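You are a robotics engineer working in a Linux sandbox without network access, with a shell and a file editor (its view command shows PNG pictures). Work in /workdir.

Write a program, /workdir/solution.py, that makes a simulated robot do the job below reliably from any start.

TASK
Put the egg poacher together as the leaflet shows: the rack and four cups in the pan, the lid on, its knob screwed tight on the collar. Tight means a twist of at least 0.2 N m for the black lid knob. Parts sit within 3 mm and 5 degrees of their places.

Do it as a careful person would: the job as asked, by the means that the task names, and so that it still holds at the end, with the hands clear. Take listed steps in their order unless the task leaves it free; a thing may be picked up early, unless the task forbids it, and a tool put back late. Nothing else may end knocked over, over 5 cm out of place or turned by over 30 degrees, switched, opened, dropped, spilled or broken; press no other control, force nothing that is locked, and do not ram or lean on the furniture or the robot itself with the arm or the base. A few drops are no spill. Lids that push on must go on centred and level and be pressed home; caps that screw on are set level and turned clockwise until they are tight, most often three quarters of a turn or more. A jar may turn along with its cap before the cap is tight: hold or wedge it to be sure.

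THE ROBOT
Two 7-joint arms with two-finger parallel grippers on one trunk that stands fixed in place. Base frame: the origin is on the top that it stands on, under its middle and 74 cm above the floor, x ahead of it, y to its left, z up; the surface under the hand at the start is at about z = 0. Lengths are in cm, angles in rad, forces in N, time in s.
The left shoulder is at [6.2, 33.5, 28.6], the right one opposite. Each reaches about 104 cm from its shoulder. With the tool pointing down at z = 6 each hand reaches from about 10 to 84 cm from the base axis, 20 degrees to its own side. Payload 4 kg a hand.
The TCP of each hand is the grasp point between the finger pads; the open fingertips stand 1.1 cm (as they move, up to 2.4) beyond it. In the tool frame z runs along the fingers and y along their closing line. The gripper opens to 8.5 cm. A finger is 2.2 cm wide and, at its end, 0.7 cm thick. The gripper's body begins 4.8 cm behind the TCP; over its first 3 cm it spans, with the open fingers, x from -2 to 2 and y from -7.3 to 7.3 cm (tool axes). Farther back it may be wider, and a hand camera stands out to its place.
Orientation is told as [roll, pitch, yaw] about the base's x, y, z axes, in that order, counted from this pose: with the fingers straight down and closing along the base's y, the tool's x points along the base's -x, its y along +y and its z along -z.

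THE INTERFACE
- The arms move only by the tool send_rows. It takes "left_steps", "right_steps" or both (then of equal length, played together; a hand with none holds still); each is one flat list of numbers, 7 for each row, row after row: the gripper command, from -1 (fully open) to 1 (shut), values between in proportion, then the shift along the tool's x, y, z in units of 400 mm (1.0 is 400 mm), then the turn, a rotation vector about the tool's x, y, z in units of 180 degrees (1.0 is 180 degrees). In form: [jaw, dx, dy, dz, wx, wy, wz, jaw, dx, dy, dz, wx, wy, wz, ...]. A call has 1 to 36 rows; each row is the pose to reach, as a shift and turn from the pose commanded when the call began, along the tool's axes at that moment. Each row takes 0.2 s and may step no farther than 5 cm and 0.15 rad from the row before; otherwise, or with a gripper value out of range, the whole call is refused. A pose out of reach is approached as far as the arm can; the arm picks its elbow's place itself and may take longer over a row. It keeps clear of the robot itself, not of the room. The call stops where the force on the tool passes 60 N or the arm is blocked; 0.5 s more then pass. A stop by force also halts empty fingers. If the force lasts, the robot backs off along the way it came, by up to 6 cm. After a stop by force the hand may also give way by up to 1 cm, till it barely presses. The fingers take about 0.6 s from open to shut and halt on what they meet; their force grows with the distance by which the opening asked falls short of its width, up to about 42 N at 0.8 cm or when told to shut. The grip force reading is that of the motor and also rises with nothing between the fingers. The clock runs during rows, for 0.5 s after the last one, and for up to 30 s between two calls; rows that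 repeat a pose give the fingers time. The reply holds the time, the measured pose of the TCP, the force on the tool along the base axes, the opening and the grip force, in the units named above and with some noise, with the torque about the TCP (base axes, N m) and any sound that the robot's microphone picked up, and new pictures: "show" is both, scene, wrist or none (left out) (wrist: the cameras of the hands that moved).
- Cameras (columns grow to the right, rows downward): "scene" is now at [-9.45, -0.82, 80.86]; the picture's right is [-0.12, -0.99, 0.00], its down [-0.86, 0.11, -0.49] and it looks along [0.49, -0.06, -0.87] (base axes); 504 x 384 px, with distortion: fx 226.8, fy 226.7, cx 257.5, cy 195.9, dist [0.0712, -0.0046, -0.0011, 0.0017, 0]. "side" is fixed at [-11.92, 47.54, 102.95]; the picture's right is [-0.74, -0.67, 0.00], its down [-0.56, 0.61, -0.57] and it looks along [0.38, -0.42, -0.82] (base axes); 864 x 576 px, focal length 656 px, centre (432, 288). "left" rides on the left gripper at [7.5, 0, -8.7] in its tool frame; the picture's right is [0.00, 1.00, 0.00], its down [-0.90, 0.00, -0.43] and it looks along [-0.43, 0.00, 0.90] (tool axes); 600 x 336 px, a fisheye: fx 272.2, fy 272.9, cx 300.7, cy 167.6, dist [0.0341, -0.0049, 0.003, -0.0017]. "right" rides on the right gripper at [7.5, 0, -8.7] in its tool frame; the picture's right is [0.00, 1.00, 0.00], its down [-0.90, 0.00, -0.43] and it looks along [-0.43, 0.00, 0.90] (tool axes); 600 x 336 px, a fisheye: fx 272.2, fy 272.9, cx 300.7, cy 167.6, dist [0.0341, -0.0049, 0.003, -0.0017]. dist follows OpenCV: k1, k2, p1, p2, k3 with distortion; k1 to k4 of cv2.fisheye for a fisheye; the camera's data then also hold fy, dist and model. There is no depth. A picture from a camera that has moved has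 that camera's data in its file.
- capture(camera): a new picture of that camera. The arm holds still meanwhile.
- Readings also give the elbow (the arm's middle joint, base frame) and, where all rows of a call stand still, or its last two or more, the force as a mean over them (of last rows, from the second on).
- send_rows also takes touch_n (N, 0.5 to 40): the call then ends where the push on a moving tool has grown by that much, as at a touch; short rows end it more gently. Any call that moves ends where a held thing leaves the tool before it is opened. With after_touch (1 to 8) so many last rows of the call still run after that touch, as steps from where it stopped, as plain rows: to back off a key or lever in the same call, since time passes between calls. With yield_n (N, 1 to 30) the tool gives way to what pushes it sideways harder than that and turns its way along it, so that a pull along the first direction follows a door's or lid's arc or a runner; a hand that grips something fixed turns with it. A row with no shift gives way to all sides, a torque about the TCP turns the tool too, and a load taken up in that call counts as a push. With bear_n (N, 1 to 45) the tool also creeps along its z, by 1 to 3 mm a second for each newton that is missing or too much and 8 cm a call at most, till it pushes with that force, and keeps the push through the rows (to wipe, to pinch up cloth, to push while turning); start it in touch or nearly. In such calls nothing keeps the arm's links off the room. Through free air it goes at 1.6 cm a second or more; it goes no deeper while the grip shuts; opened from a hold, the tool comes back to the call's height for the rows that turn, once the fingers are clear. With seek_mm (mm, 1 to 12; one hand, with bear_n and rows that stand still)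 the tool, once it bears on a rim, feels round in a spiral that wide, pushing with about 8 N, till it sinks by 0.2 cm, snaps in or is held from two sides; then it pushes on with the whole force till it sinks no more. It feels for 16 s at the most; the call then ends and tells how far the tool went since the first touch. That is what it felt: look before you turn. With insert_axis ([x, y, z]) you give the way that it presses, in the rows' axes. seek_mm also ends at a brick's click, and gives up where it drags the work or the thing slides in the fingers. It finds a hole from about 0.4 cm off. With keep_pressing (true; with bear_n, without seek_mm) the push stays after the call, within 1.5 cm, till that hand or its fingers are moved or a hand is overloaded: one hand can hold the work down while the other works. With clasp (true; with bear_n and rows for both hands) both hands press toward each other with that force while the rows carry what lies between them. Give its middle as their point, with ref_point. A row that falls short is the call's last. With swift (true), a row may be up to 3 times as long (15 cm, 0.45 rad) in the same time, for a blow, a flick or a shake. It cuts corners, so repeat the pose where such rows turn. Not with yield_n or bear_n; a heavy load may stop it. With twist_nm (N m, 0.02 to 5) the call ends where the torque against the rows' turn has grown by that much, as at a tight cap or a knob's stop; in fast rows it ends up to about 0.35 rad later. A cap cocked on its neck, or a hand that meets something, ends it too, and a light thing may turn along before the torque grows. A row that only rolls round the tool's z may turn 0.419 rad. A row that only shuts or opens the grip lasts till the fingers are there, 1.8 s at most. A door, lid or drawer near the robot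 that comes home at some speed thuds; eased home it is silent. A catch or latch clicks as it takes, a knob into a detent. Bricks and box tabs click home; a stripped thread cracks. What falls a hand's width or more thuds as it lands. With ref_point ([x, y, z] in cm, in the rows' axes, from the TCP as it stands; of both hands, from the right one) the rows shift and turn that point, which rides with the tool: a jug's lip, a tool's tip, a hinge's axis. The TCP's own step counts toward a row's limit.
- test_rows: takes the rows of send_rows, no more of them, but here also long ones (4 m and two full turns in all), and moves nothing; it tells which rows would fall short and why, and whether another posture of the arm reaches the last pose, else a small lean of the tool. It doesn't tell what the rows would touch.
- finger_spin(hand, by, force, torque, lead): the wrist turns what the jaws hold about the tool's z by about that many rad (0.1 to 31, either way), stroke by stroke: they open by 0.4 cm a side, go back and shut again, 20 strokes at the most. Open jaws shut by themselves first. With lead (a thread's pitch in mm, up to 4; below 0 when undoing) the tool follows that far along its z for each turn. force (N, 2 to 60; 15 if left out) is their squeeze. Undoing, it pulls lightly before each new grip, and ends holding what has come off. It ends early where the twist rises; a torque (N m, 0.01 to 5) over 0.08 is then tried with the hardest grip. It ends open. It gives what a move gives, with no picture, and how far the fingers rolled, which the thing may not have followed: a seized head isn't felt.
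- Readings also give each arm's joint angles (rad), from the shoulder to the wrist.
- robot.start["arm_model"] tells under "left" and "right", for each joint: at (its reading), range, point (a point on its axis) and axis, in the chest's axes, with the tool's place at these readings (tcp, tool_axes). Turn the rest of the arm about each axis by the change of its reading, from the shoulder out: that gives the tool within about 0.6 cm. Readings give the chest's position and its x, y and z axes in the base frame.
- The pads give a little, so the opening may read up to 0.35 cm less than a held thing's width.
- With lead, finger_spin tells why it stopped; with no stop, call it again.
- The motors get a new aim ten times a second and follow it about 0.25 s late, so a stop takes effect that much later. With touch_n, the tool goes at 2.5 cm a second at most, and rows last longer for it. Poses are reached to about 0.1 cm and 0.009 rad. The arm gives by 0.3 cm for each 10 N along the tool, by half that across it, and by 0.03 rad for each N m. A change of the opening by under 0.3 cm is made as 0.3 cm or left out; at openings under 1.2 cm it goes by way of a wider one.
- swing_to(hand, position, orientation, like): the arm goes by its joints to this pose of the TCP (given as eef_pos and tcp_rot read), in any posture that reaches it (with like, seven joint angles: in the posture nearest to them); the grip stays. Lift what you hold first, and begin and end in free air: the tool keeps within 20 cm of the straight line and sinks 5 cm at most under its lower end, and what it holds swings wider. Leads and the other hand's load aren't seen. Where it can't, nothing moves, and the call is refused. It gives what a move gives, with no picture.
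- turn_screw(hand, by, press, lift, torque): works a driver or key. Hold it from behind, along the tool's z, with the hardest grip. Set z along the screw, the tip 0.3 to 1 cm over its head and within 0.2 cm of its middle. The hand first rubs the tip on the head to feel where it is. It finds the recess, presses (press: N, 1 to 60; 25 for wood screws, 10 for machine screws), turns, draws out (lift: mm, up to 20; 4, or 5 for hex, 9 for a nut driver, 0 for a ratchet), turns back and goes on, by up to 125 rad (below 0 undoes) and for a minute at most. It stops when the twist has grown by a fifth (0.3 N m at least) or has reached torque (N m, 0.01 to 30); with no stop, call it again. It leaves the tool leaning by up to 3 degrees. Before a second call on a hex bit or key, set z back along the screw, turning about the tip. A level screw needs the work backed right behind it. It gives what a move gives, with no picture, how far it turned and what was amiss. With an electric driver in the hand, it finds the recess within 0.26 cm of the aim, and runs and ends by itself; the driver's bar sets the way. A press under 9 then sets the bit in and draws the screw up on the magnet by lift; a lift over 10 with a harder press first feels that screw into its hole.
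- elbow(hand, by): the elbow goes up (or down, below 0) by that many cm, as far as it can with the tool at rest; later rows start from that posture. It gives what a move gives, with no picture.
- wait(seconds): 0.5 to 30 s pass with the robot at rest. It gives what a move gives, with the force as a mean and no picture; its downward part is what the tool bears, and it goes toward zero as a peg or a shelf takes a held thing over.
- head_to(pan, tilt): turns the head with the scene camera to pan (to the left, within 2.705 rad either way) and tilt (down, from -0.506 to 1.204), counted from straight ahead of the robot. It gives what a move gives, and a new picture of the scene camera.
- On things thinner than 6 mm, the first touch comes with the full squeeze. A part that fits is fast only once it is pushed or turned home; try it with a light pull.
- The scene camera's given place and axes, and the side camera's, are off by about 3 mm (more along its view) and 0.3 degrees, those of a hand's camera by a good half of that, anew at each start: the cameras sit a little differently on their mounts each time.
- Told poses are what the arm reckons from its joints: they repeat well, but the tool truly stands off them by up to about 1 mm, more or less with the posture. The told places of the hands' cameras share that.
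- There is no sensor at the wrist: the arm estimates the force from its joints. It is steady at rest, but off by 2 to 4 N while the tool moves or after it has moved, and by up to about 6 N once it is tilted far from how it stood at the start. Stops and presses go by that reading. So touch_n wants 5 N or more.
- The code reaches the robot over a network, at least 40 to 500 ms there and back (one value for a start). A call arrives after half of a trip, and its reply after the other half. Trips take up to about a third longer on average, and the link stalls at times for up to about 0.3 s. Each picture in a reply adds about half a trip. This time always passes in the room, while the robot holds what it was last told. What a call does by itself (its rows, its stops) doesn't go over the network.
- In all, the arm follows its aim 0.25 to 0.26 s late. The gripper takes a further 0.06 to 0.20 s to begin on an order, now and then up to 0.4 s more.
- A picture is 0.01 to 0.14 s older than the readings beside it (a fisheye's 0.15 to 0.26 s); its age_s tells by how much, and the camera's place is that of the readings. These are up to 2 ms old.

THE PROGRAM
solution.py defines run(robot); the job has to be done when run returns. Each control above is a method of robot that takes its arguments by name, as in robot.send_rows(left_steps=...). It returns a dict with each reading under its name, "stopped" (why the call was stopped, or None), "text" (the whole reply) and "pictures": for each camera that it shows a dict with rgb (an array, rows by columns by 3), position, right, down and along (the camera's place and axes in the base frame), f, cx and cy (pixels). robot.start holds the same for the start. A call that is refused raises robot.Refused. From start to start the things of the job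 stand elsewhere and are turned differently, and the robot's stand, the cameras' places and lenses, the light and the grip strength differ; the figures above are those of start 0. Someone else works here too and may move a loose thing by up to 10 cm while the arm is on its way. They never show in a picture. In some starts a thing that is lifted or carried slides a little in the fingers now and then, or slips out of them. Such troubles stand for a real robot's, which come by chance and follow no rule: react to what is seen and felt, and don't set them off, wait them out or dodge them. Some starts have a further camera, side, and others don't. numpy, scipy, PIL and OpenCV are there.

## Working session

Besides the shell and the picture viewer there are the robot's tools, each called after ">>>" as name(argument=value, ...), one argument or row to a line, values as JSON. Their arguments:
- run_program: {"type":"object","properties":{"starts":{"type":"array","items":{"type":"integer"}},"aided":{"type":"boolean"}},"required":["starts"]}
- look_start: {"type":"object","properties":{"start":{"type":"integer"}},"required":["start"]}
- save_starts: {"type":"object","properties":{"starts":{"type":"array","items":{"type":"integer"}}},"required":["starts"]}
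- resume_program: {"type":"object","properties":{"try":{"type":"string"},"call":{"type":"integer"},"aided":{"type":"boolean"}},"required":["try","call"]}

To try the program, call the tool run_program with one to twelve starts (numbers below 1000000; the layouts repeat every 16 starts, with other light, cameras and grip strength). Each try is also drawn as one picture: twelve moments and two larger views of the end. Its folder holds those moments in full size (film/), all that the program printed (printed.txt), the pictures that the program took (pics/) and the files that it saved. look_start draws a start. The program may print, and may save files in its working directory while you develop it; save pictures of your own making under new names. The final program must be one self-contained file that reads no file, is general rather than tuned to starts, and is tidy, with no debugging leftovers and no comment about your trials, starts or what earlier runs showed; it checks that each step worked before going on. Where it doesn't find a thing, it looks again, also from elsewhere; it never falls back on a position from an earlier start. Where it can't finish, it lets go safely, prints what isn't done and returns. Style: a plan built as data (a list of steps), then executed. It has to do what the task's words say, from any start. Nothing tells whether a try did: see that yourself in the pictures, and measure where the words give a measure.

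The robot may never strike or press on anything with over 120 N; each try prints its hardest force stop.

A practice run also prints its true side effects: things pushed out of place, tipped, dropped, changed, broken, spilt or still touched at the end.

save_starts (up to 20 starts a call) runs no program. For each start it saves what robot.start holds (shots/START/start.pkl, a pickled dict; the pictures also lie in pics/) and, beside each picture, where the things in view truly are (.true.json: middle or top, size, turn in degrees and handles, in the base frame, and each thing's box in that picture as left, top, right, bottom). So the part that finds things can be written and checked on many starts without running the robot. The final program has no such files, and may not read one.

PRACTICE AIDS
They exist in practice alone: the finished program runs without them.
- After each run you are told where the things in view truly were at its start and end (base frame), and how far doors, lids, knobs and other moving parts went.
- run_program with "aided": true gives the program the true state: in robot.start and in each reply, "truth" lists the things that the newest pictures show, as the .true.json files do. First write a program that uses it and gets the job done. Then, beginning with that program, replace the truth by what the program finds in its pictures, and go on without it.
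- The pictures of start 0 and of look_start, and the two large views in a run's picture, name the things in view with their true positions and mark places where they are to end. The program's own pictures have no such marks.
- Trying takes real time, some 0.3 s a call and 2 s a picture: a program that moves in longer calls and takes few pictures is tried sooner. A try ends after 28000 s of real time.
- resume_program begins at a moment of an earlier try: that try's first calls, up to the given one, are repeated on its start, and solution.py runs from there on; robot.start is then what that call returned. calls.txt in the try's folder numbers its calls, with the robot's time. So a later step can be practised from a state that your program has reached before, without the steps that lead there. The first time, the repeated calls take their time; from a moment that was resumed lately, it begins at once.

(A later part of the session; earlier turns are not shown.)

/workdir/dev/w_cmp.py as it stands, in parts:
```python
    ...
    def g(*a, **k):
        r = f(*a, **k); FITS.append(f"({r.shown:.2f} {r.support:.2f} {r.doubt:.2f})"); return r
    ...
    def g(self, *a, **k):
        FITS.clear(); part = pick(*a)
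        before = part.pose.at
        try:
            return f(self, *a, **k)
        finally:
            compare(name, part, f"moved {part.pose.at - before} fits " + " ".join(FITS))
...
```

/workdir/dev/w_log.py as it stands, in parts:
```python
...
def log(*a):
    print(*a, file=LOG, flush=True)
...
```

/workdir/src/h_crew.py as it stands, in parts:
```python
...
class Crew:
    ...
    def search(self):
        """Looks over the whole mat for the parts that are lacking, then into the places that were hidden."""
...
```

>>> run_program(
  starts=[56,57,58,59,61,62,63,64,70,71,66,69],
  aided=true,
)

```text
start 56: the program ran to its end; ended at 1019 s after 548 calls; force stops 0; side effects: none; picture: runs/015_start56/film.png
truly, at the start (base frame, cm): poacher pan middle [35.6, -0.1, 2.8], turned -91.0 degrees; poacher rack middle [48.9, 31.8, 1.4], turned 3.0 degrees; poaching cup middle [13.3, 7.0, 2.3], turned 51.0 degrees; poaching cup middle [22.7, 22.4, 2.3], turned -137.0 degrees; poaching cup middle [27.3, 38.0, 2.3], turned -31.0 degrees; poaching cup middle [14.1, -10.5, 2.3], turned 17.0 degrees; glass poacher lid middle [43.8, -27.5, 3.3], turned -87.0 degrees; steel lid collar middle [21.6, -29.2, 0.5], turned 80.0 degrees; black lid knob middle [45.4, -46.1, 1.4], turned -38.0 degrees; egg poacher leaflet middle [66.4, -1.2, 13.3], turned -90.0 degrees
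truly, at the end (base frame, cm): poacher pan middle [35.7, -0.2, 2.8], turned -91.0 degrees; poacher rack middle [35.7, -0.4, 5.8], turned -1.0 degrees; poaching cup middle [32.0, -3.9, 4.4], turned -137.0 degrees; poaching cup middle [32.1, 3.6, 4.4], turned 133.0 degrees; poaching cup middle [39.4, -4.2, 4.4], turned -45.0 degrees; poaching cup middle [39.7, 3.4, 4.4], turned 44.0 degrees; glass poacher lid middle [35.8, -0.4, 8.2], turned -87.0 degrees; steel lid collar middle [35.8, -0.4, 9.7], turned 154.0 degrees; black lid knob middle [35.8, -0.4, 11.6], turned -49.0 degrees
set the rack into the pan: the rack has been moved
set cup 2 into the rack: the cup slipped out of the fingers
set cup 2 into the rack: the cup is not where it was
set cup 2 into the rack: the cup slipped out of the fingers
set cup 3 into the rack: the cup is not where it was
set cup 3 into the rack: the cup is not where it was
set cup 3 into the rack: the cup came to rest +2.2 cm off its seat's height
set cup 3 into the rack: no hand can bring the cup to its seat
The egg poacher is put together.
real s 2176 sim 860.6

start 57: the program ran to its end; ended at 685 s after 404 calls; force stops 0; side effects: none; picture: runs/015_start57/film.png
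truly, at the start (base frame, cm): poacher pan middle [38.4, -7.8, 2.8], turned -84.0 degrees; poacher rack middle [46.4, 31.8, 1.4], turned 136.0 degrees; poaching cup middle [17.7, -3.3, 2.3], turned 26.0 degrees; poaching cup middle [10.3, 7.2, 2.3], turned -98.0 degrees; poaching cup middle [14.1, 21.4, 2.3], turned 172.0 degrees; poaching cup middle [16.8, -21.7, 2.3], turned -25.0 degrees; glass poacher lid middle [39.2, -42.1, 3.3], turned -83.0 degrees; steel lid collar middle [23.2, -36.5, 0.5], turned -23.0 degrees; black lid knob middle [19.7, -45.1, 1.4], turned 52.0 degrees; egg poacher leaflet middle [65.2, -13.4, 13.3], turned -86.0 degrees
truly, at the end (base frame, cm): poacher pan middle [38.4, -7.8, 2.8], turned -84.0 degrees; poacher rack middle [38.4, -7.9, 5.8], turned 96.0 degrees; poaching cup middle [42.4, -11.1, 4.4], turned -39.0 degrees; poaching cup middle [34.3, -4.7, 4.4], turned 143.0 degrees; poaching cup middle [41.7, -3.9, 4.4], turned 51.0 degrees; poaching cup middle [35.2, -12.1, 4.4], turned -129.0 degrees; glass poacher lid middle [39.2, -42.1, 3.3], turned -83.0 degrees; steel lid collar middle [23.2, -36.5, 0.5], turned -23.0 degrees; black lid knob middle [19.7, -45.1, 1.4], turned 52.0 degrees
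set cup 1 into the rack: the fingers did not close on the cup
set cup 3 into the rack: the cup is not where it was
set cup 4 into the rack: the fingers did not close on the cup
set cup 4 into the rack: the cup is not where it was
set cup 4 into the rack: the cup slipped out of the fingers
put the lid on: the lid is not where it was
put the lid on: the fingers did not close on the lid
put the lid on: the lid is not where it was
put the lid on: the fingers did not close on the lid
put the lid on: the lid is not where it was
put the lid on: the fingers did not close on the lid
put the lid on: the fingers did not close on the lid
put the lid on: the fingers did not close on the lid
Not done: put the lid on; put the collar on the lid's stud; put the knob on the stud; screw the knob tight
real s 1014 sim 673.8

start 58: the program ran to its end; ended at 596 s after 354 calls; force stops 0; side effects: none; picture: runs/015_start58/film.png
truly, at the start (base frame, cm): poacher pan middle [35.4, -10.6, 2.8], turned -90.0 degrees; poacher rack middle [43.4, 16.9, 1.4], turned -70.0 degrees; poaching cup middle [18.6, 4.4, 2.3], turned -38.0 degrees; poaching cup middle [22.2, 17.7, 2.3], turned 42.0 degrees; poaching cup middle [21.7, 30.4, 2.3], turned -58.0 degrees; poaching cup middle [27.0, -33.4, 2.3], turned 8.0 degrees; glass poacher lid middle [44.4, -37.1, 3.3], turned -179.0 degrees; steel lid collar middle [14.2, -19.7, 0.5], turned -46.0 degrees; black lid knob middle [16.0, -27.3, 1.4], turned 76.0 degrees; egg poacher leaflet middle [67.2, -11.5, 13.3], turned -90.0 degrees
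truly, at the end (base frame, cm): poacher pan middle [35.4, -11.3, 2.8], turned -95.0 degrees; poacher rack middle [35.4, -11.3, 5.8], turned -95.0 degrees; poaching cup middle [31.4, -14.6, 4.4], turned -141.0 degrees; poaching cup middle [38.8, -15.4, 4.4], turned -50.0 degrees; poaching cup middle [32.0, -7.3, 4.4], turned 129.0 degrees; poaching cup middle [39.5, -7.9, 4.4], turned 39.0 degrees; glass poacher lid middle [35.4, -11.5, 8.2], turned 175.0 degrees; steel lid collar middle [35.4, -11.5, 9.7], turned -11.0 degrees; black lid knob middle [35.4, -11.5, 11.6], turned 30.0 degrees
set cup 3 into the rack: the cup came to rest +1.1 cm off its seat's height
set cup 4 into the rack: the cup slipped out of the fingers
The egg poacher is put together.
real s 1428 sim 442.8

start 59: the program ran to its end; ended at 666 s after 347 calls; force stops 0; side effects: none; picture: runs/015_start59/film.png
truly, at the start (base frame, cm): poacher pan middle [30.4, -15.6, 2.8], turned -90.0 degrees; poacher rack middle [38.6, 14.4, 1.4], turned -77.0 degrees; poaching cup middle [5.8, -14.1, 2.3], turned -101.0 degrees; poaching cup middle [18.4, 9.2, 2.3], turned -16.0 degrees; poaching cup middle [2.8, 12.6, 2.3], turned -171.0 degrees; poaching cup middle [17.7, -39.0, 2.3], turned 159.0 degrees; glass poacher lid middle [38.1, -46.4, 3.3], turned -103.0 degrees; steel lid collar middle [16.0, -48.9, 0.5], turned 17.0 degrees; black lid knob middle [24.3, -62.4, 1.4], turned -179.0 degrees; egg poacher leaflet middle [61.8, -15.6, 13.3], turned -90.0 degrees
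truly, at the end (base frame, cm): poacher pan middle [30.4, -15.8, 2.8], turned -90.0 degrees; poacher rack middle [30.4, -15.8, 5.8], turned -90.0 degrees; poaching cup middle [26.6, -19.6, 4.4], turned -134.0 degrees; poaching cup middle [34.2, -19.6, 4.4], turned -44.0 degrees; poaching cup middle [34.3, -12.1, 4.4], turned 45.0 degrees; poaching cup middle [26.7, -12.2, 4.4], turned 135.0 degrees; glass poacher lid middle [30.5, -15.9, 8.2], turned -52.0 degrees; steel lid collar middle [30.4, -15.9, 9.7], turned 24.0 degrees; black lid knob middle [30.5, -15.9, 11.6], turned -139.0 degrees
set cup 3 into the rack: the cup slipped out of the fingers
The egg poacher is put together.
real s 1593 sim 494.7

start 61: the program ran to its end; ended at 555 s after 351 calls; force stops 0; side effects: none; picture: runs/015_start61/film.png
truly, at the start (base frame, cm): poacher pan middle [38.2, -1.0, 2.8], turned -175.0 degrees; poacher rack middle [43.4, 26.9, 1.4], turned -70.0 degrees; poaching cup middle [16.9, 8.5, 2.3], turned 13.0 degrees; poaching cup middle [23.7, 31.3, 2.3], turned 41.0 degrees; poaching cup middle [38.7, 49.6, 2.3], turned 16.0 degrees; poaching cup middle [23.0, -25.6, 2.3], turned -98.0 degrees; glass poacher lid middle [42.8, -26.5, 3.3], turned -80.0 degrees; steel lid collar middle [25.0, -34.8, 0.5], turned -105.0 degrees; black lid knob middle [17.7, -35.5, 1.4], turned 36.0 degrees; egg poacher leaflet middle [66.8, -0.6, 13.3], turned -90.0 degrees
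truly, at the end (base frame, cm): poacher pan middle [38.3, -1.0, 2.8], turned -175.0 degrees; poacher rack middle [38.2, -1.0, 5.8], turned -175.0 degrees; poaching cup middle [41.8, 3.0, 4.4], turned 50.0 degrees; poaching cup middle [34.1, 2.4, 4.4], turned 140.0 degrees; poaching cup middle [42.3, -4.5, 4.4], turned -41.0 degrees; poaching cup middle [34.7, -5.0, 4.4], turned -130.0 degrees; glass poacher lid middle [38.4, -1.1, 8.2], turned -10.0 degrees; steel lid collar middle [38.4, -1.1, 9.7], turned -126.0 degrees; black lid knob middle [38.4, -1.1, 11.6], turned 25.0 degrees
set cup 4 into the rack: the cup came to rest +1.5 cm off its seat's height
The egg poacher is put together.
real s 1463 sim 390.7

start 62: the program ran to its end; ended at 833 s after 413 calls; force stops 0; side effects: none; picture: runs/015_start62/film.png
truly, at the start (base frame, cm): poacher pan middle [39.0, -21.5, 2.8], turned 178.0 degrees; poacher rack middle [39.4, 3.9, 1.4], turned -94.0 degrees; poaching cup middle [12.2, -15.9, 2.3], turned -34.0 degrees; poaching cup middle [13.7, 4.7, 2.3], turned 57.0 degrees; poaching cup middle [15.1, 20.4, 2.3], turned -138.0 degrees; poaching cup middle [18.4, -40.0, 2.3], turned -18.0 degrees; glass poacher lid middle [39.3, -47.8, 3.3], turned -91.0 degrees; steel lid collar middle [16.7, -64.5, 0.5], turned -24.0 degrees; black lid knob middle [32.7, -64.5, 1.4], turned -137.0 degrees; egg poacher leaflet middle [65.7, -18.9, 13.3], turned -87.0 degrees
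truly, at the end (base frame, cm): poacher pan middle [39.2, -21.6, 2.8], turned 179.0 degrees; poacher rack middle [39.3, -21.6, 5.8], turned -91.0 degrees; poaching cup middle [35.4, -25.4, 4.4], turned -134.0 degrees; poaching cup middle [42.9, -17.8, 4.4], turned 45.0 degrees; poaching cup middle [43.0, -25.3, 4.4], turned -45.0 degrees; poaching cup middle [35.5, -17.7, 4.4], turned 134.0 degrees; glass poacher lid middle [39.3, -21.6, 8.2], turned -87.0 degrees; steel lid collar middle [39.3, -21.7, 9.7], turned 41.0 degrees; black lid knob middle [39.3, -21.6, 11.6], turned -126.0 degrees
set cup 2 into the rack: the cup slipped out of the fingers
set cup 3 into the rack: the cup came to rest +0.9 cm off its seat's height
set cup 4 into the rack: the cup slipped out of the fingers
put the lid on: the lid slipped out of the fingers
put the collar on the lid's stud: the collar slipped out of the fingers
The egg poacher is put together.
real s 1763 sim 656.9

start 63: the program ran to its end; ended at 445 s after 282 calls; force stops 0; side effects: none; picture: runs/015_start63/film.png
truly, at the start (base frame, cm): poacher pan middle [36.3, -10.0, 2.8], turned -2.0 degrees; poacher rack middle [55.9, 23.2, 1.4], turned 93.0 degrees; poaching cup middle [34.9, 7.5, 2.3], turned -8.0 degrees; poaching cup middle [17.2, 8.0, 2.3], turned 6.0 degrees; poaching cup middle [11.3, 21.8, 2.3], turned -48.0 degrees; poaching cup middle [13.5, -21.7, 2.3], turned 67.0 degrees; glass poacher lid middle [44.7, -40.8, 3.3], turned -90.0 degrees; steel lid collar middle [29.0, -48.0, 0.5], turned -41.0 degrees; black lid knob middle [29.0, -41.3, 1.4], turned -164.0 degrees; egg poacher leaflet middle [66.8, -10.6, 13.3], turned -90.0 degrees
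truly, at the end (base frame, cm): poacher pan middle [36.3, -10.0, 2.8], turned -2.0 degrees; poacher rack middle [36.4, -10.0, 5.8], turned 88.0 degrees; poaching cup middle [40.0, -14.1, 4.4], turned -47.0 degrees; poaching cup middle [40.2, -6.3, 4.4], turned 43.0 degrees; poaching cup middle [20.8, 25.5, 1.5], turned 17.0 degrees; poaching cup middle [32.8, -6.1, 4.4], turned 132.0 degrees; glass poacher lid middle [44.7, -40.8, 3.3], turned -90.0 degrees; steel lid collar middle [29.0, -48.0, 0.5], turned -41.0 degrees; black lid knob middle [29.0, -41.3, 1.4], turned -164.0 degrees
set the rack into the pan: the rack has been moved
set cup 4 into the rack: the cup slipped out of the fingers
set cup 4 into the rack: the fingers did not close on the cup
set cup 4 into the rack: the cup is not where it was
set cup 4 into the rack: the cup is not where it was
set cup 4 into the rack: the cup is not where it was
set cup 4 into the rack: the cup is not where it was
set cup 4 into the rack: the cup is not where it was
set cup 4 into the rack: the fingers did not close on the cup
Not done: set cup 4 into the rack; put the lid on; put the collar on the lid's stud; put the knob on the stud; screw the knob tight
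real s 689 sim 431.1

start 64: the program ran to its end; ended at 626 s after 360 calls; force stops 0; side effects: none; picture: runs/015_start64/film.png
truly, at the start (base frame, cm): poacher pan middle [38.8, -15.4, 2.8], turned 89.0 degrees; poacher rack middle [46.3, 29.9, 1.4], turned 144.0 degrees; poaching cup middle [39.5, 6.2, 2.3], turned 22.0 degrees; poaching cup middle [11.2, 9.3, 2.3], turned 80.0 degrees; poaching cup middle [18.5, 24.5, 2.3], turned 46.0 degrees; poaching cup middle [11.2, -17.4, 2.3], turned 110.0 degrees; glass poacher lid middle [52.2, -46.9, 3.3], turned -74.0 degrees; steel lid collar middle [16.5, -30.0, 0.5], turned -70.0 degrees; black lid knob middle [29.8, -38.3, 1.4], turned 166.0 degrees; egg poacher leaflet middle [65.6, -10.1, 13.3], turned -88.0 degrees
truly, at the end (base frame, cm): poacher pan middle [38.8, -15.5, 2.8], turned 89.0 degrees; poacher rack middle [38.8, -15.6, 5.8], turned 89.0 degrees; poaching cup middle [42.6, -19.3, 4.4], turned -46.0 degrees; poaching cup middle [35.1, -11.7, 4.4], turned 134.0 degrees; poaching cup middle [42.7, -11.8, 4.4], turned 44.0 degrees; poaching cup middle [35.0, -19.2, 4.4], turned -136.0 degrees; glass poacher lid middle [38.9, -15.7, 8.2], turned 36.0 degrees; steel lid collar middle [38.9, -15.7, 9.7], turned -50.0 degrees; black lid knob middle [38.9, -15.7, 11.6], turned -171.0 degrees
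set cup 3 into the rack: the cup slipped out of the fingers
set cup 3 into the rack: the cup came to rest +0.6 cm off its seat's height
The egg poacher is put together.
real s 1466 sim 468.1

start 70: the program ran to its end; ended at 747 s after 503 calls; force stops 0; side effects: none; picture: runs/015_start70/film.png
truly, at the start (base frame, cm): poacher pan middle [35.4, 4.4, 2.8], turned -90.0 degrees; poacher rack middle [43.4, 31.9, 1.4], turned -70.0 degrees; poaching cup middle [22.6, 24.5, 2.3], turned -9.0 degrees; poaching cup middle [16.1, 8.9, 2.3], turned 20.0 degrees; poaching cup middle [20.0, 38.0, 2.3], turned -162.0 degrees; poaching cup middle [9.7, -19.0, 2.3], turned -117.0 degrees; glass poacher lid middle [36.3, -37.3, 3.3], turned 167.0 degrees; steel lid collar middle [25.0, -15.7, 0.5], turned -9.0 degrees; black lid knob middle [10.9, 0.6, 1.4], turned 2.0 degrees; egg poacher leaflet middle [66.8, 4.4, 13.3], turned -90.0 degrees
truly, at the end (base frame, cm): poacher pan middle [36.1, 4.1, 2.8], turned -92.0 degrees; poacher rack middle [36.1, 4.1, 5.8], turned -92.0 degrees; poaching cup middle [40.1, 7.8, 4.4], turned 43.0 degrees; poaching cup middle [39.7, 0.2, 4.4], turned -47.0 degrees; poaching cup middle [32.4, 8.0, 4.4], turned 132.0 degrees; poaching cup middle [32.2, 0.4, 4.4], turned -137.0 degrees; glass poacher lid middle [36.1, 3.9, 8.2], turned -163.0 degrees; steel lid collar middle [36.1, 3.9, 9.7], turned 32.0 degrees; black lid knob middle [36.1, 3.9, 11.6], turned 39.0 degrees
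set cup 4 into the rack: the cup slipped out of the fingers
screw the knob tight: the knob did not get tight
The egg poacher is put together.
real s 2034 sim 702.8

start 71: the program ran to its end; ended at 729 s after 390 calls; force stops 0; side effects: none; picture: runs/015_start71/film.png
truly, at the start (base frame, cm): poacher pan middle [30.4, -0.6, 2.8], turned -90.0 degrees; poacher rack middle [39.2, 30.5, 1.4], turned -78.0 degrees; poaching cup middle [11.7, -6.5, 2.3], turned -156.0 degrees; poaching cup middle [21.0, 19.8, 2.3], turned 29.0 degrees; poaching cup middle [19.6, 36.4, 2.3], turned -3.0 degrees; poaching cup middle [12.9, -20.1, 2.3], turned 133.0 degrees; glass poacher lid middle [37.8, -30.7, 3.3], turned -91.0 degrees; steel lid collar middle [19.0, -37.6, 0.5], turned -96.0 degrees; black lid knob middle [23.2, -19.0, 1.4], turned -20.0 degrees; egg poacher leaflet middle [61.8, -0.6, 13.3], turned -90.0 degrees
truly, at the end (base frame, cm): poacher pan middle [30.4, -0.6, 2.8], turned -89.0 degrees; poacher rack middle [30.5, -0.5, 5.8], turned -90.0 degrees; poaching cup middle [26.7, -4.1, 4.4], turned -134.0 degrees; poaching cup middle [34.2, 3.4, 4.4], turned 45.0 degrees; poaching cup middle [34.4, -4.1, 4.4], turned -45.0 degrees; poaching cup middle [26.6, 3.4, 4.4], turned 136.0 degrees; glass poacher lid middle [30.6, -0.7, 8.2], turned -86.0 degrees; steel lid collar middle [30.6, -0.7, 9.7], turned -62.0 degrees; black lid knob middle [30.6, -0.7, 11.6], turned -9.0 degrees
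set cup 1 into the rack: the cup slipped out of the fingers
put the collar on the lid's stud: the collar slipped out of the fingers
put the collar on the lid's stud: the collar slipped out of the fingers
The egg poacher is put together.
real s 1648 sim 554.8

start 66: the program ran to its end; ended at 638 s after 336 calls; force stops 0; side effects: none; picture: runs/015_start66/film.png
truly, at the start (base frame, cm): poacher pan middle [39.9, -9.7, 2.8], turned -178.0 degrees; poacher rack middle [44.4, 13.9, 1.4], turned -90.0 degrees; poaching cup middle [15.8, -2.0, 2.3], turned 6.0 degrees; poaching cup middle [7.6, 15.8, 2.3], turned 51.0 degrees; poaching cup middle [27.2, 31.2, 2.3], turned -17.0 degrees; poaching cup middle [26.7, -31.1, 2.3], turned -6.0 degrees; glass poacher lid middle [44.6, -42.6, 3.3], turned -92.0 degrees; steel lid collar middle [16.8, -38.7, 0.5], turned 94.0 degrees; black lid knob middle [16.3, -27.8, 1.4], turned -69.0 degrees; egg poacher leaflet middle [66.8, -10.6, 13.3], turned -90.0 degrees
truly, at the end (base frame, cm): poacher pan middle [40.0, -9.9, 2.8], turned -177.0 degrees; poacher rack middle [40.1, -9.9, 5.8], turned -177.0 degrees; poaching cup middle [36.5, -13.8, 4.4], turned -132.0 degrees; poaching cup middle [36.1, -6.2, 4.4], turned 138.0 degrees; poaching cup middle [43.9, -13.4, 4.4], turned -42.0 degrees; poaching cup middle [43.6, -6.0, 4.4], turned 48.0 degrees; glass poacher lid middle [40.2, -10.0, 8.2], turned -91.0 degrees; steel lid collar middle [40.2, -10.0, 9.7], turned 110.0 degrees; black lid knob middle [40.2, -10.0, 11.6], turned -55.0 degrees
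The egg poacher is put together.
real s 1576 sim 454.1

start 69: the program ran to its end; ended at 625 s after 390 calls; force stops 0; side effects: none; picture: runs/015_start69/film.png
truly, at the start (base frame, cm): poacher pan middle [38.9, 9.6, 2.8], turned -89.0 degrees; poacher rack middle [44.9, 46.1, 1.4], turned 177.0 degrees; poaching cup middle [8.5, 15.0, 2.3], turned 108.0 degrees; poaching cup middle [17.8, 35.8, 2.3], turned 118.0 degrees; poaching cup middle [26.4, 60.7, 2.3], turned 42.0 degrees; poaching cup middle [16.5, -2.2, 2.3], turned 145.0 degrees; glass poacher lid middle [38.0, -18.7, 3.3], turned -88.0 degrees; steel lid collar middle [21.7, -19.1, 0.5], turned -119.0 degrees; black lid knob middle [35.4, -34.4, 1.4], turned -108.0 degrees; egg poacher leaflet middle [66.6, 6.1, 13.3], turned -91.0 degrees
truly, at the end (base frame, cm): poacher pan middle [39.0, 9.7, 2.8], turned -88.0 degrees; poacher rack middle [39.0, 9.6, 5.8], turned -178.0 degrees; poaching cup middle [35.1, 13.4, 4.4], turned 137.0 degrees; poaching cup middle [42.8, 6.0, 4.4], turned -43.0 degrees; poaching cup middle [42.8, 13.5, 4.4], turned 46.0 degrees; poaching cup middle [35.4, 5.9, 4.4], turned -133.0 degrees; glass poacher lid middle [39.1, 9.5, 8.2], turned -105.0 degrees; steel lid collar middle [39.0, 9.5, 9.7], turned -60.0 degrees; black lid knob middle [39.1, 9.5, 11.6], turned -123.0 degrees
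set cup 4 into the rack: the fingers did not close on the cup
The egg poacher is put together.
real s 1492 sim 477.7
```

```bash
cd /workdir/runs && cat > ../dev/slips.py <<'EOF'
import sys,re
for d in sys.argv[1:]:
    L=open(d+'/log.txt').read().split('\n')
    for i,l in enumerate(L):
        if 'slipped' in l:
            kind=l.split()[3]
            m=re.match(r'(\d+) (\S+) (\w+) (\w) (\S+) .*?\[(.*?)\].*? w (\S+) (\S+)',L[i-1])
            j=max(k for k in range(i) if L[k].startswith('    track '+kind)); t0=float(next(x for x in L[j:] if x[:1].isdigit()).split()[1])
            nxt=next((x for x in L[i:] if x.startswith('    track '+kind)),'')
            n=re.search(r'true \[(.*?)\].*?/ (\S+)',nxt)
            gz=[re.search(r'belief-true \[(.*?)\].*moved \[(.*?)\]',x) for x in L[j:i] if 'gauge' in x]
            print(d[-7:],kind,'call',m[1],m[3],'at',m[6],'g',m[8],'dt %.0f'%(float(m[2])-t0),'slid',[round(float(g[1].split()[2])-float(g[2].split()[2]),2) for g in gz if g],'-> landed',n and (n[1],n[2]))
EOF
python3 ../dev/slips.py 014_start* 015_start*; for s in 56 58 61 62 64; do echo "--- $s"; grep -B6 -A5 "came to rest" 015_start$s/log.txt | grep -E "gauge|touch|SETB" | cut -c1-150; done
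```

```text
_start1 cup call 64 swing at 33.91, -2.67, 16.96 g 27.0 dt 11 slid [0.0] -> landed ('32.1  1.2  0. ', '0')
start56 cup call 109 swing at 29.48, -0.83, 16.89 g 26.0 dt 10 slid [0.05] -> landed ('31.7  3.7  3.2', '29')
start56 cup call 170 swing at 25.02, -6.93, 16.33 g 26.7 dt 10 slid [0.01] -> landed (' 17.9 -10.4   0. ', '0')
start57 cup call 258 send_ at 36.04, 17.85, 2.86 g 4.3 dt 21 slid [0.0] -> landed ('35.6 18.   0. ', '0')
start58 cup call 157 swing at 25.29, 15.73, 17.82 g 31.5 dt 11 slid [0.0] -> landed ('28.6 20.1  0. ', '0')
start59 cup call 120 swing at 37.07, 13.59, 13.95 g 0.0 dt 14 slid [0.0] -> landed ('34.2 17.1  0. ', '0')
start62 cup call 96 swing at 40.23, -2.97, 16.7 g 25.3 dt 14 slid [-0.02] -> landed ('38.2  1.2  0. ', '0')
start62 cup call 177 swing at 24.34, -3.15, 13.85 g 5.9 dt 14 slid [-0.02] -> landed ('26.9 -2.7  0. ', '0')
start62 lid call 220 send_ at 39.41, -47.69, 9.09 g 25.2 dt 6 slid [] -> landed (' 39.2  -47.8    0.05', '0')
start62 collar call 268 swing at 37.31, -47.0, 15.3 g 24.9 dt 13 slid [-0.05] -> landed (' 36.7  -47.9    0.05', '0')
start63 cup call 161 swing at 23.32, 10.88, 16.98 g 28.6 dt 9 slid [0.04] -> landed ('20.9 25.5 -0.8', '165')
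start64 cup call 123 swing at 41.88, 3.35, 16.77 g 31.1 dt 11 slid [-0.02] -> landed ('41.7  6.4  0. ', '0')
start70 cup call 177 send_ at 39.05, 29.9, 2.53 g 3.6 dt 20 slid [-0.04] -> landed ('39.1 29.9  0. ', '0')
start71 cup call 66 send_ at 23.68, 21.35, 16.19 g 21.5 dt 9 slid [0.02] -> landed ('20.4 19.   0. ', '0')
start71 collar call 227 swing at 23.57, -33.81, 14.51 g 22.2 dt 11 slid [-0.05] -> landed (' 22.5  -34.5    0.05', '0')
start71 collar call 247 swing at 30.55, -20.97, 16.75 g 21.6 dt 12 slid [-0.05] -> landed (' 29.9  -22.     0.05', '0')
--- 56
    gauge cup true [32.1  3.6  8.1] belief-true [ 0.01  0.1  -0.04] yaw -0.4 tilt 0.1 / 0 moved [ 0.18 -0.    0.  ] fits (0.66 0.93 0.02)
266 510.3 send_ r 27 {'touch_n': 6.0} [29.84, 6.17, 9.95] [0.0, 0.0, -2.369] w 0.43 29.7 F [-0.9, -1.0, 2.3] Mz 0.06 stopped in row 17 (right hand): t
!!!!! SETBACK the cup came to rest +2.2 cm off its seat's height
269 519.5 send_ r 17 {'touch_n': 10.0} [35.93, 27.05, 8.05] [0.0, -0.002, -1.565] w 0.43 29.2 F [-1.0, -0.6, 0.1] Mz 0.04  
272 525.2 send_ r 13 {'touch_n': 6.0} [36.03, 27.08, 5.65] [0.0, 0.007, -1.574] w 0.43 29.6 F [-0.3, -0.3, 1.5] Mz 0.17 stopped in row 13 (right hand)
--- 58
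    gauge cup true [ 31.5 -14.4   6.9] belief-true [0.15 0.13 1.17] yaw 0.4 tilt 0.1 / 6 moved [0. 0. 0.] fits (0.66 0.39 0.04)
126 198.8 send_ l 27 {'touch_n': 6.0} [29.35, -16.26, 8.73] [-0.002, -0.007, -0.798] w 0.43 35.9 F [0.1, -0.7, 2.2] Mz -0.02 stopped in row 22 (left h
!!!!! SETBACK the cup came to rest +1.1 cm off its seat's height
    gauge cup true [ 31.7 -14.2   7.1] belief-true [-0.13  0.09  0.37] yaw -0.1 tilt 1.8 / 3 moved [-0.1   0.15 -0.53] fits (0.70 0.79 0.14)
--- 61
    gauge cup true [34.   2.5  8. ] belief-true [-0.04  0.17  0.09] yaw 0.3 tilt 0.1 / 0 moved [-0.05  0.14 -0.  ] fits (0.66 0.93 0.02)
154 231.3 send_ r 27 {'touch_n': 6.0} [31.66, 4.43, 9.05] [0.0, -0.002, -2.278] w 0.44 25.4 F [1.2, 3.7, -0.2] Mz -0.18 stopped in row 20 (right hand)
!!!!! SETBACK the cup came to rest +1.5 cm off its seat's height
    gauge cup true [34.1  2.4  7.9] belief-true [-0.04  0.12  0.06] yaw 0.2 tilt 0.2 / 0 moved [ 0.03 -0.03  0.  ] fits (0.66 0.93 0.02)
--- 62
    gauge cup true [ 43.1 -17.7   6.9] belief-true [-0.16  0.01  1.15] yaw -0.8 tilt 0.3 / 5 moved [0. 0. 0.] fits (0.71 0.36 0.06)
149 303.4 send_ r 27 {'touch_n': 6.0} [45.19, -15.76, 8.66] [0.0, -0.005, -0.803] w 0.45 27.4 F [-1.0, 0.4, 0.4] Mz 0.17 stopped in row 23 (right hand
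!!!!! SETBACK the cup came to rest +0.9 cm off its seat's height
    gauge cup true [ 42.8 -17.9   7.1] belief-true [-0.07  0.18  0.12] yaw -0.3 tilt 0.6 / 0 moved [-0.03  0.01 -0.84] fits (0.72 0.88 0.11)
--- 64
    gauge cup true [ 42.6 -11.6   8.1] belief-true [-0.01 -0.13 -0.07] yaw 0.1 tilt 0.1 / 1 moved [ 0.01 -0.04 -0.  ] fits (0.67 0.97 0.02)
149 248.4 send_ r 27 {'touch_n': 6.0} [44.79, -9.35, 8.35] [0.007, 0.004, -0.796] w 0.44 36.2 F [0.5, -0.7, 1.1] Mz 0.09 stopped in row 25 (right hand
!!!!! SETBACK the cup came to rest +0.6 cm off its seat's height
    gauge cup true [ 42.7 -11.6   7.5] belief-true [-0.03 -0.05  0.07] yaw -0.4 tilt 0.1 / 0 moved [ 0.05  0.04 -0.5 ] fits (0.72 0.91 0.10)
```

```bash
cd /workdir/runs && for p in 57:258 59:120 62:177 70:177; do s=${p%:*}; n=${p#*:}; echo "--- $s"; grep -B9 "^$n " 015_start$s/log.txt | cut -c1-175; done; echo; grep -E "gauge cup" -B2 015_start*/log.txt 014_start*/log.txt | grep -E " w 6\.[0-9]+ " | sed 's/.*start\([0-9]*\).* w \([0-9. ]*\) F.*/\1: \2/' | tr '\n' ';'
```

```text
--- 57
247 422.6 send_ r 1  [10.65, 7.88, 8.01] [0.0, -0.448, -2.566] w 8.52 0.1 F [2.3, 1.1, -0.9] Mz 0.17  
248 425.4 send_ r 10 {'touch_n': 8.0} [10.52, 7.77, 3.34] [0.0, -0.448, -2.567] w 8.52 0.0 F [2.9, 2.7, -1.5] Mz 0.32  
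249 426.7 send_ r 1  [10.6, 7.81, 3.46] [0.002, -0.457, -2.573] w 6.72 4.8 F [3.4, 2.0, -0.4] Mz 0.21  
250 428.0 send_ r 3  [10.61, 7.76, 5.36] [0.003, -0.457, -2.573] w 6.72 4.4 F [2.1, 0.5, -1.4] Mz 0.35  
    gauge cup true [10.2  7.5  1.9] belief-true [0.24 0.44 0.15] yaw -1.2 tilt 1.4 / 0 moved [0.09 0.33 0.15] fits (0.87 0.74 0.06)
253 431.1 send_ r 3  [10.55, 7.81, 13.92] [0.002, -0.457, -2.573] w 6.72 4.5 F [2.1, 1.5, -1.4] Mz 0.22  
254 434.2 swing r 0.01  [35.87, 17.79, 13.82] [0.004, -0.435, 2.878] w 6.72 4.8 F [1.7, 1.0, -2.5] Mz 0.27  
255 438.3 send_ r 17 {'touch_n': 10.0} [35.89, 17.81, 5.78] [-0.002, -0.431, 2.875] w 6.72 5.0 F [2.6, 0.7, -1.3] Mz 0.27  
256 439.2 send_ r 1  [35.91, 17.82, 5.81] [-0.004, -0.431, 2.875] w 6.72 5.0 F [2.6, 0.6, -1.2] Mz 0.27  
258 443.7 send_ r 13 {'touch_n': 6.0} [36.04, 17.85, 2.86] [-0.007, -0.431, 2.876] w 6.68 4.3 F [3.9, 0.8, 2.8] Mz 0.43  
--- 59
109 201.9 send_ l 1  [17.81, -38.86, 14.0] [-0.002, -0.3, -2.477] w 8.51 0.0 F [1.7, 1.2, -2.0] Mz -0.01  
110 203.4 send_ l 2  [17.84, -38.89, 8.97] [-0.002, -0.302, -2.477] w 8.51 0.0 F [1.3, 0.9, -0.5] Mz 0.01  
    track cup true [ 17.7 -39.    0. ] belief-true [-0.03  0.    0.  ] yaw -1.0 tilt 0.0 / 0 moved [-0.01  0.02  0.  ] fits (1.00 0.94 0.02)
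113 206.8 send_ l 1  [17.85, -38.96, 7.98] [-0.002, -0.302, -2.477] w 8.51 0.0 F [1.3, 2.1, -0.2] Mz 0.12  
114 209.7 send_ l 10 {'touch_n': 8.0} [17.8, -38.91, 3.31] [0.005, -0.297, -2.489] w 8.51 0.0 F [0.9, 1.1, 1.3] Mz 0.14  
115 211.1 send_ l 1  [17.81, -38.89, 3.37] [0.005, -0.297, -2.489] w 6.83 10.2 F [0.7, 1.0, 1.9] Mz 0.14  
116 212.7 send_ l 3  [17.9, -38.87, 5.37] [0.007, -0.295, -2.489] w 6.83 10.1 F [-1.1, 0.7, -1.7] Mz 0.07  
    gauge cup true [ 17.7 -39.    2. ] belief-true [ 0.02  0.11 -0.  ] yaw -1.0 tilt 0.2 / 0 moved [-0.05  0.09 -0.  ] fits (0.84 0.74 0.02)
119 216.7 send_ l 3  [17.79, -38.83, 14.06] [0.007, -0.297, -2.489] w 6.83 10.0 F [-0.8, 1.4, -1.7] Mz 0.03  
120 221.3 swing l 0.04  [37.07, 13.59, 13.95] [0.005, -0.298, -2.621] w 6.53 0.0 F [0.2, 1.6, -0.7] Mz 0.04 stopped (left hand): the held thing left the tool; the commanded po
--- 62
166 339.5 send_ r 1  [18.8, -39.84, 14.04] [-0.002, -0.454, 3.004] w 8.5 0.1 F [0.4, 0.7, 0.6] Mz 0.02  
167 340.9 send_ r 2  [18.81, -39.85, 9.03] [0.002, -0.452, 2.993] w 8.5 0.1 F [-1.3, 0.5, 1.7] Mz -0.06  
    track cup true [ 18.4 -40.    0. ] belief-true [0.08 0.07 0.  ] yaw -5.1 tilt 0.0 / 0 moved [-0.03 -0.12  0.  ] fits (1.00 0.97 0.02)
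170 344.4 send_ r 1  [18.77, -39.97, 8.09] [0.002, -0.449, 3.002] w 8.5 0.0 F [-1.5, 0.0, 1.4] Mz -0.02  
171 347.3 send_ r 10 {'touch_n': 8.0} [18.81, -39.94, 3.38] [0.002, -0.449, 3.002] w 8.5 0.0 F [-0.6, 0.1, 0.3] Mz 0.12  
172 348.9 send_ r 1  [18.91, -40.0, 3.37] [0.002, -0.449, 3.002] w 6.72 7.7 F [-0.2, 0.4, 0.8] Mz 0.01  
173 350.5 send_ r 3  [18.89, -39.99, 5.35] [0.002, -0.447, 3.002] w 6.72 7.6 F [-1.9, 0.1, -0.6] Mz -0.15  
    gauge cup true [ 18.4 -39.9   2. ] belief-true [ 0.12  0.04 -0.04] yaw -4.1 tilt 0.1 / 0 moved [ 0.05  0.06 -0.02] fits (0.84 0.71 0.02)
176 354.6 send_ r 3  [18.88, -40.0, 14.11] [0.002, -0.443, 3.004] w 6.72 6.9 F [0.4, -0.8, -0.5] Mz -0.2  
177 358.5 swing r 0.02  [24.34, -3.15, 13.85] [0.002, -0.454, 2.887] w 6.68 5.9 F [0.0, 0.5, -0.4] Mz 0.03  
--- 70
166 234.3 send_ l 1  [9.79, -19.0, 7.7] [-0.004, 0.004, -2.866] w 8.52 0.0 F [0.7, -0.8, 1.0] Mz 0.13  
167 236.9 send_ l 10 {'touch_n': 8.0} [9.77, -19.05, 3.06] [0.004, 0.002, -2.866] w 8.52 0.0 F [-1.3, 0.6, 2.0] Mz 0.16  
168 237.8 send_ l 1  [9.77, -19.06, 3.07] [0.004, 0.002, -2.866] w 6.72 3.7 F [-1.3, 0.5, 2.2] Mz 0.14  
169 238.9 send_ l 3  [9.78, -19.06, 5.03] [0.004, 0.0, -2.866] w 6.72 3.8 F [0.0, -0.4, -0.5] Mz -0.23  
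    gauge cup true [  9.7 -19.1   2. ] belief-true [ 0.11  0.06 -0.04] yaw -1.4 tilt 0.1 / 0 moved [ 0.04 -0.04  0.  ] fits (0.82 0.92 0.01)
172 241.4 send_ l 3  [9.75, -19.01, 13.67] [0.004, 0.002, -2.866] w 6.72 3.6 F [0.2, -1.0, -0.2] Mz -0.05  
173 245.6 swing l 0.05  [38.97, 29.93, 13.75] [0.005, 0.007, -1.309] w 6.72 4.3 F [0.3, -1.3, 0.4] Mz 0.12  
174 249.6 send_ l 17 {'touch_n': 10.0} [38.99, 30.01, 5.54] [0.002, 0.001, -1.304] w 6.72 4.0 F [1.1, -0.8, 1.9] Mz 0.22  
175 250.3 send_ l 1  [39.1, 29.98, 5.55] [0.002, 0.001, -1.304] w 6.72 4.0 F [0.0, -0.4, 1.7] Mz 0.14  
177 254.5 send_ l 13 {'touch_n': 6.0} [39.05, 29.9, 2.53] [0.007, 0.009, -1.312] w 6.67 3.6 F [1.2, 0.3, 5.4] Mz 0.13  

56: 6.84 9.1;56: 6.84 9.6;56: 6.84 7.8;56: 6.84 7.6;57: 6.84 9.2;57: 6.84 8.9;57: 6.72 4.8;57: 6.72 4.4;59: 6.83 10.2;59: 6.83 10.1;62: 6.72 7.7;62: 6.72 7.6;69: 6.81 11.5;69: 6.81 11.6;69: 6.81 12.1;69: 6.76 11.7;70: 6.84 8.4;70: 6.84 8.2;70: 6.72 3.7;70: 6.72 3.8;12: 6.8 14.1;12: 6.8 14.5;12: 6.8 13.5;12: 6.8 13.8;12: 6.8 14.3;12: 6.8 14.4;4: 6.8 10.7;4: 6.8 10.0;5: 6.72 6.0;5: 6.72 6.2;5: 6.8 9.3;5: 6.8 9.2;
```

```bash
cd /workdir/runs && grep -vE "^[0-9]+ " 015_start57/log.txt | cut -c1-190 | sed -n '1,200p' | grep -vE "gauge|confirm|track pan" | head -60
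```

```text
===== find the pan and the parts 0.0
    discover [('pan', [38.3, -7.7, 0.0]), ('rack', [46.5, 32.0, 0.0]), ('lid', [39.5, -41.6, 0.0]), ('cup', [17.6, -3.2, 0.0]), ('cup', [16.7, -21.2, 0.0]), ('cup', [10.3, 7.3, 0.0]), ('cup'
===== set the rack into the pan 37.2
    track rack true [46.4 31.8  0. ] belief-true [0.1  0.11 0.  ] yaw 0.5 tilt 0.0 / 0 moved [-0.02 -0.11  0.  ] fits (1.00 1.00 0.02)
    track rack true [46.4 31.8  0. ] belief-true [0.01 0.04 0.  ] yaw 0.5 tilt 0.0 / 0 moved [-0.09 -0.06  0.  ] fits (0.82 1.00 0.01)
===== set cup 1 into the rack 76.9
    track cup true [17.7 -3.3  0. ] belief-true [0.14 0.01 0.  ] yaw -131.6 tilt 0.0 / 0 moved [ 0.27 -0.11  0.  ] fits (1.00 1.00 0.02)
    track cup true [17.7 -3.3  0. ] belief-true [0.11 0.03 0.  ] yaw -131.6 tilt 0.0 / 0 moved [-0.03  0.03  0.  ] fits (0.85 0.96 0.02)
!!!!! SETBACK the fingers did not close on the cup
    discover_on_top [] lacking []
    track cup true [17.7 -3.3  0. ] belief-true [-0.3   0.03  0.  ] yaw 0.1 tilt 0.0 / 0 moved [-0.41 -0.01  0.  ] fits (1.00 0.93 0.04)
    track cup true [17.7 -3.3  0. ] belief-true [-0.3   0.26  0.  ] yaw 0.1 tilt 0.0 / 0 moved [-0.    0.23  0.  ] fits (0.89 0.54 0.03)
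===== set cup 2 into the rack 145.3
    track cup true [ 16.8 -21.7   0. ] belief-true [-0.06  0.42  0.  ] yaw 1.9 tilt 0.0 / 0 moved [-0.01 -0.08  0.  ] fits (1.00 0.89 0.03)
    track cup true [ 16.8 -21.7   0. ] belief-true [ 0.04 -0.    0.  ] yaw 1.9 tilt 0.0 / 0 moved [ 0.1  -0.42  0.  ] fits (0.87 0.96 0.02)
===== set cup 3 into the rack 197.9
    track cup true [14.1 21.4  0. ] belief-true [ 0.04 -0.05  0.  ] yaw -4.9 tilt 0.0 / 0 moved [ 0.09 -0.31  0.  ] fits (1.00 0.85 0.02)
!!!!! SETBACK the cup is not where it was
    track cup true [14.1 21.4  0. ] belief-true [ 0.04 -0.05  0.  ] yaw -4.9 tilt 0.0 / 0 moved [0. 0. 0.] fits (1.00 0.51 0.03) (1.00 0.49 0.03)
    discover_on_top [] lacking ['cup']
    discover [('cup', [14.1, 21.7, 0.0])] lacking []
    track cup true [14.1 21.4  0. ] belief-true [-0.21  0.25  0.  ] yaw -25.5 tilt 0.0 / 0 moved [-0.17 -0.    0.  ] fits (1.00 0.68 0.04)
    track cup true [14.1 21.4  0. ] belief-true [0.29 0.17 0.  ] yaw -25.5 tilt 0.0 / 0 moved [ 0.5  -0.08  0.  ] fits (1.00 0.54 0.03)
    track cup true [35.6 17.9  0. ] belief-true [-0.26  0.29  0.  ] yaw 1.1 tilt 0.0 / 0 moved [-0.66  0.09  0.  ] fits (1.00 1.00 0.04)
    track cup true [35.6 17.9  0. ] belief-true [0.11 0.44 0.  ] yaw 1.1 tilt 0.0 / 0 moved [0.37 0.15 0.  ] fits (0.89 0.57 0.03)
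===== set cup 4 into the rack 336.9
    track cup true [10.3  7.2  0. ] belief-true [0.2  0.46 0.  ] yaw 29.1 tilt 0.0 / 0 moved [0.25 0.32 0.  ] fits (1.00 0.72 0.03)
    track cup true [10.3  7.2  0. ] belief-true [0.27 0.45 0.  ] yaw 29.1 tilt 0.0 / 0 moved [ 0.07 -0.02  0.  ] fits (0.93 0.64 0.03)
!!!!! SETBACK the fingers did not close on the cup
    discover_on_top [] lacking []
    track cup true [10.3  7.2  0. ] belief-true [-0.26  0.12  0.  ] yaw -2.3 tilt 0.0 / 0 moved [-0.53 -0.33  0.  ] fits (1.00 0.90 0.03)
!!!!! SETBACK the cup is not where it was
    track cup true [10.3  7.2  0. ] belief-true [-0.26  0.12  0.  ] yaw -2.3 tilt 0.0 / 0 moved [0. 0. 0.] fits (1.00 0.51 0.02) (1.00 0.48 0.02)
    discover_on_top [] lacking ['cup']
    discover [('cup', [10.2, 7.4, 0.0])] lacking []
    track cup true [10.3  7.2  0. ] belief-true [ 0.07 -0.04  0.  ] yaw -1.0 tilt 0.0 / 0 moved [ 0.2  -0.28  0.  ] fits (1.00 1.00 0.02)
    track cup true [10.3  7.2  0. ] belief-true [0.04 0.46 0.  ] yaw -2.3 tilt 0.0 / 0 moved [-0.03  0.5   0.  ] fits (1.00 0.51 0.03) (1.00 0.52 0.04)
!!!!! SETBACK the cup slipped out of the fingers
    discover_on_top [] lacking []
    track cup true [35.6 18.   0. ] belief-true [-0.02  0.43  0.  ] yaw 0.9 tilt 0.0 / 0 moved [-0.56  0.35  0.  ] fits (1.00 0.95 0.04)
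    track cup true [35.6 18.   0. ] belief-true [-0.23  0.23  0.  ] yaw 0.9 tilt 0.0 / 0 moved [-0.2 -0.2  0. ] fits (0.87 0.60 0.03)
===== put the lid on 492.1
    track lid true [ 39.2  -42.1    0.05] belief-true [ 0.31  0.46 -0.05] yaw 0.0 tilt 0.0 / 0 moved [ 0.05 -0.02  0.  ] fits (0.91 0.92 0.03)
!!!!! SETBACK the lid is not where it was
    track lid true [ 39.2  -42.1    0.05] belief-true [ 0.31  0.46 -0.05] yaw 0.0 tilt 0.0 / 0 moved [0. 0. 0.] fits (0.83 0.49 0.03) (0.83 0.49 0.03)
    discover_on_top [('lid', [38.1, -7.5, 4.9])] lacking []
    track lid true [ 39.2  -42.1    0.05] belief-true [-1.1  34.58  4.85] yaw 0.0 tilt 0.0 / 0 moved [0.   0.02 0.  ] fits (1.00 0.80 0.02)
    track lid true [ 39.2  -42.1    0.05] belief-true [-1.06 34.4   4.85] yaw 0.0 tilt 0.0 / 0 moved [ 0.04 -0.18  0.  ] fits (0.81 0.81 0.02)
!!!!! SETBACK the fingers did not close on the lid
    discover_on_top [] lacking []
    track lid true [ 39.2  -42.1    0.05] belief-true [-0.66 34.42  4.85] yaw 0.0 tilt 0.0 / 0 moved [0.4  0.02 0.  ] fits (0.91 0.63 0.04)
!!!!! SETBACK the lid is not where it was
    track lid true [ 39.2  -42.1    0.05] belief-true [-0.66 34.42  4.85] yaw 0.0 tilt 0.0 / 0 moved [0. 0. 0.] fits (0.77 0.44 0.03)
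    discover_on_top [('lid', [38.4, -7.3, 4.9])] lacking []
    track lid true [ 39.2  -42.1    0.05] belief-true [-0.79 34.82  4.85] yaw 0.0 tilt 0.0 / 0 moved [0.01 0.   0.  ] fits (1.00 0.81 0.02)
    track lid true [ 39.2  -42.1    0.05] belief-true [-0.48 34.68  4.85] yaw 0.0 tilt 0.0 / 0 moved [ 0.31 -0.15  0.  ] fits (0.83 0.79 0.02)
!!!!! SETBACK the fingers did not close on the lid
    discover_on_top [] lacking []
    track lid true [ 39.2  -42.1    0.05] belief-true [-0.67 34.38  4.85] yaw 0.0 tilt 0.0 / 0 moved [-0.18 -0.3   0.  ] fits (1.00 0.55 0.04)
!!!!! SETBACK the lid is not where it was
```

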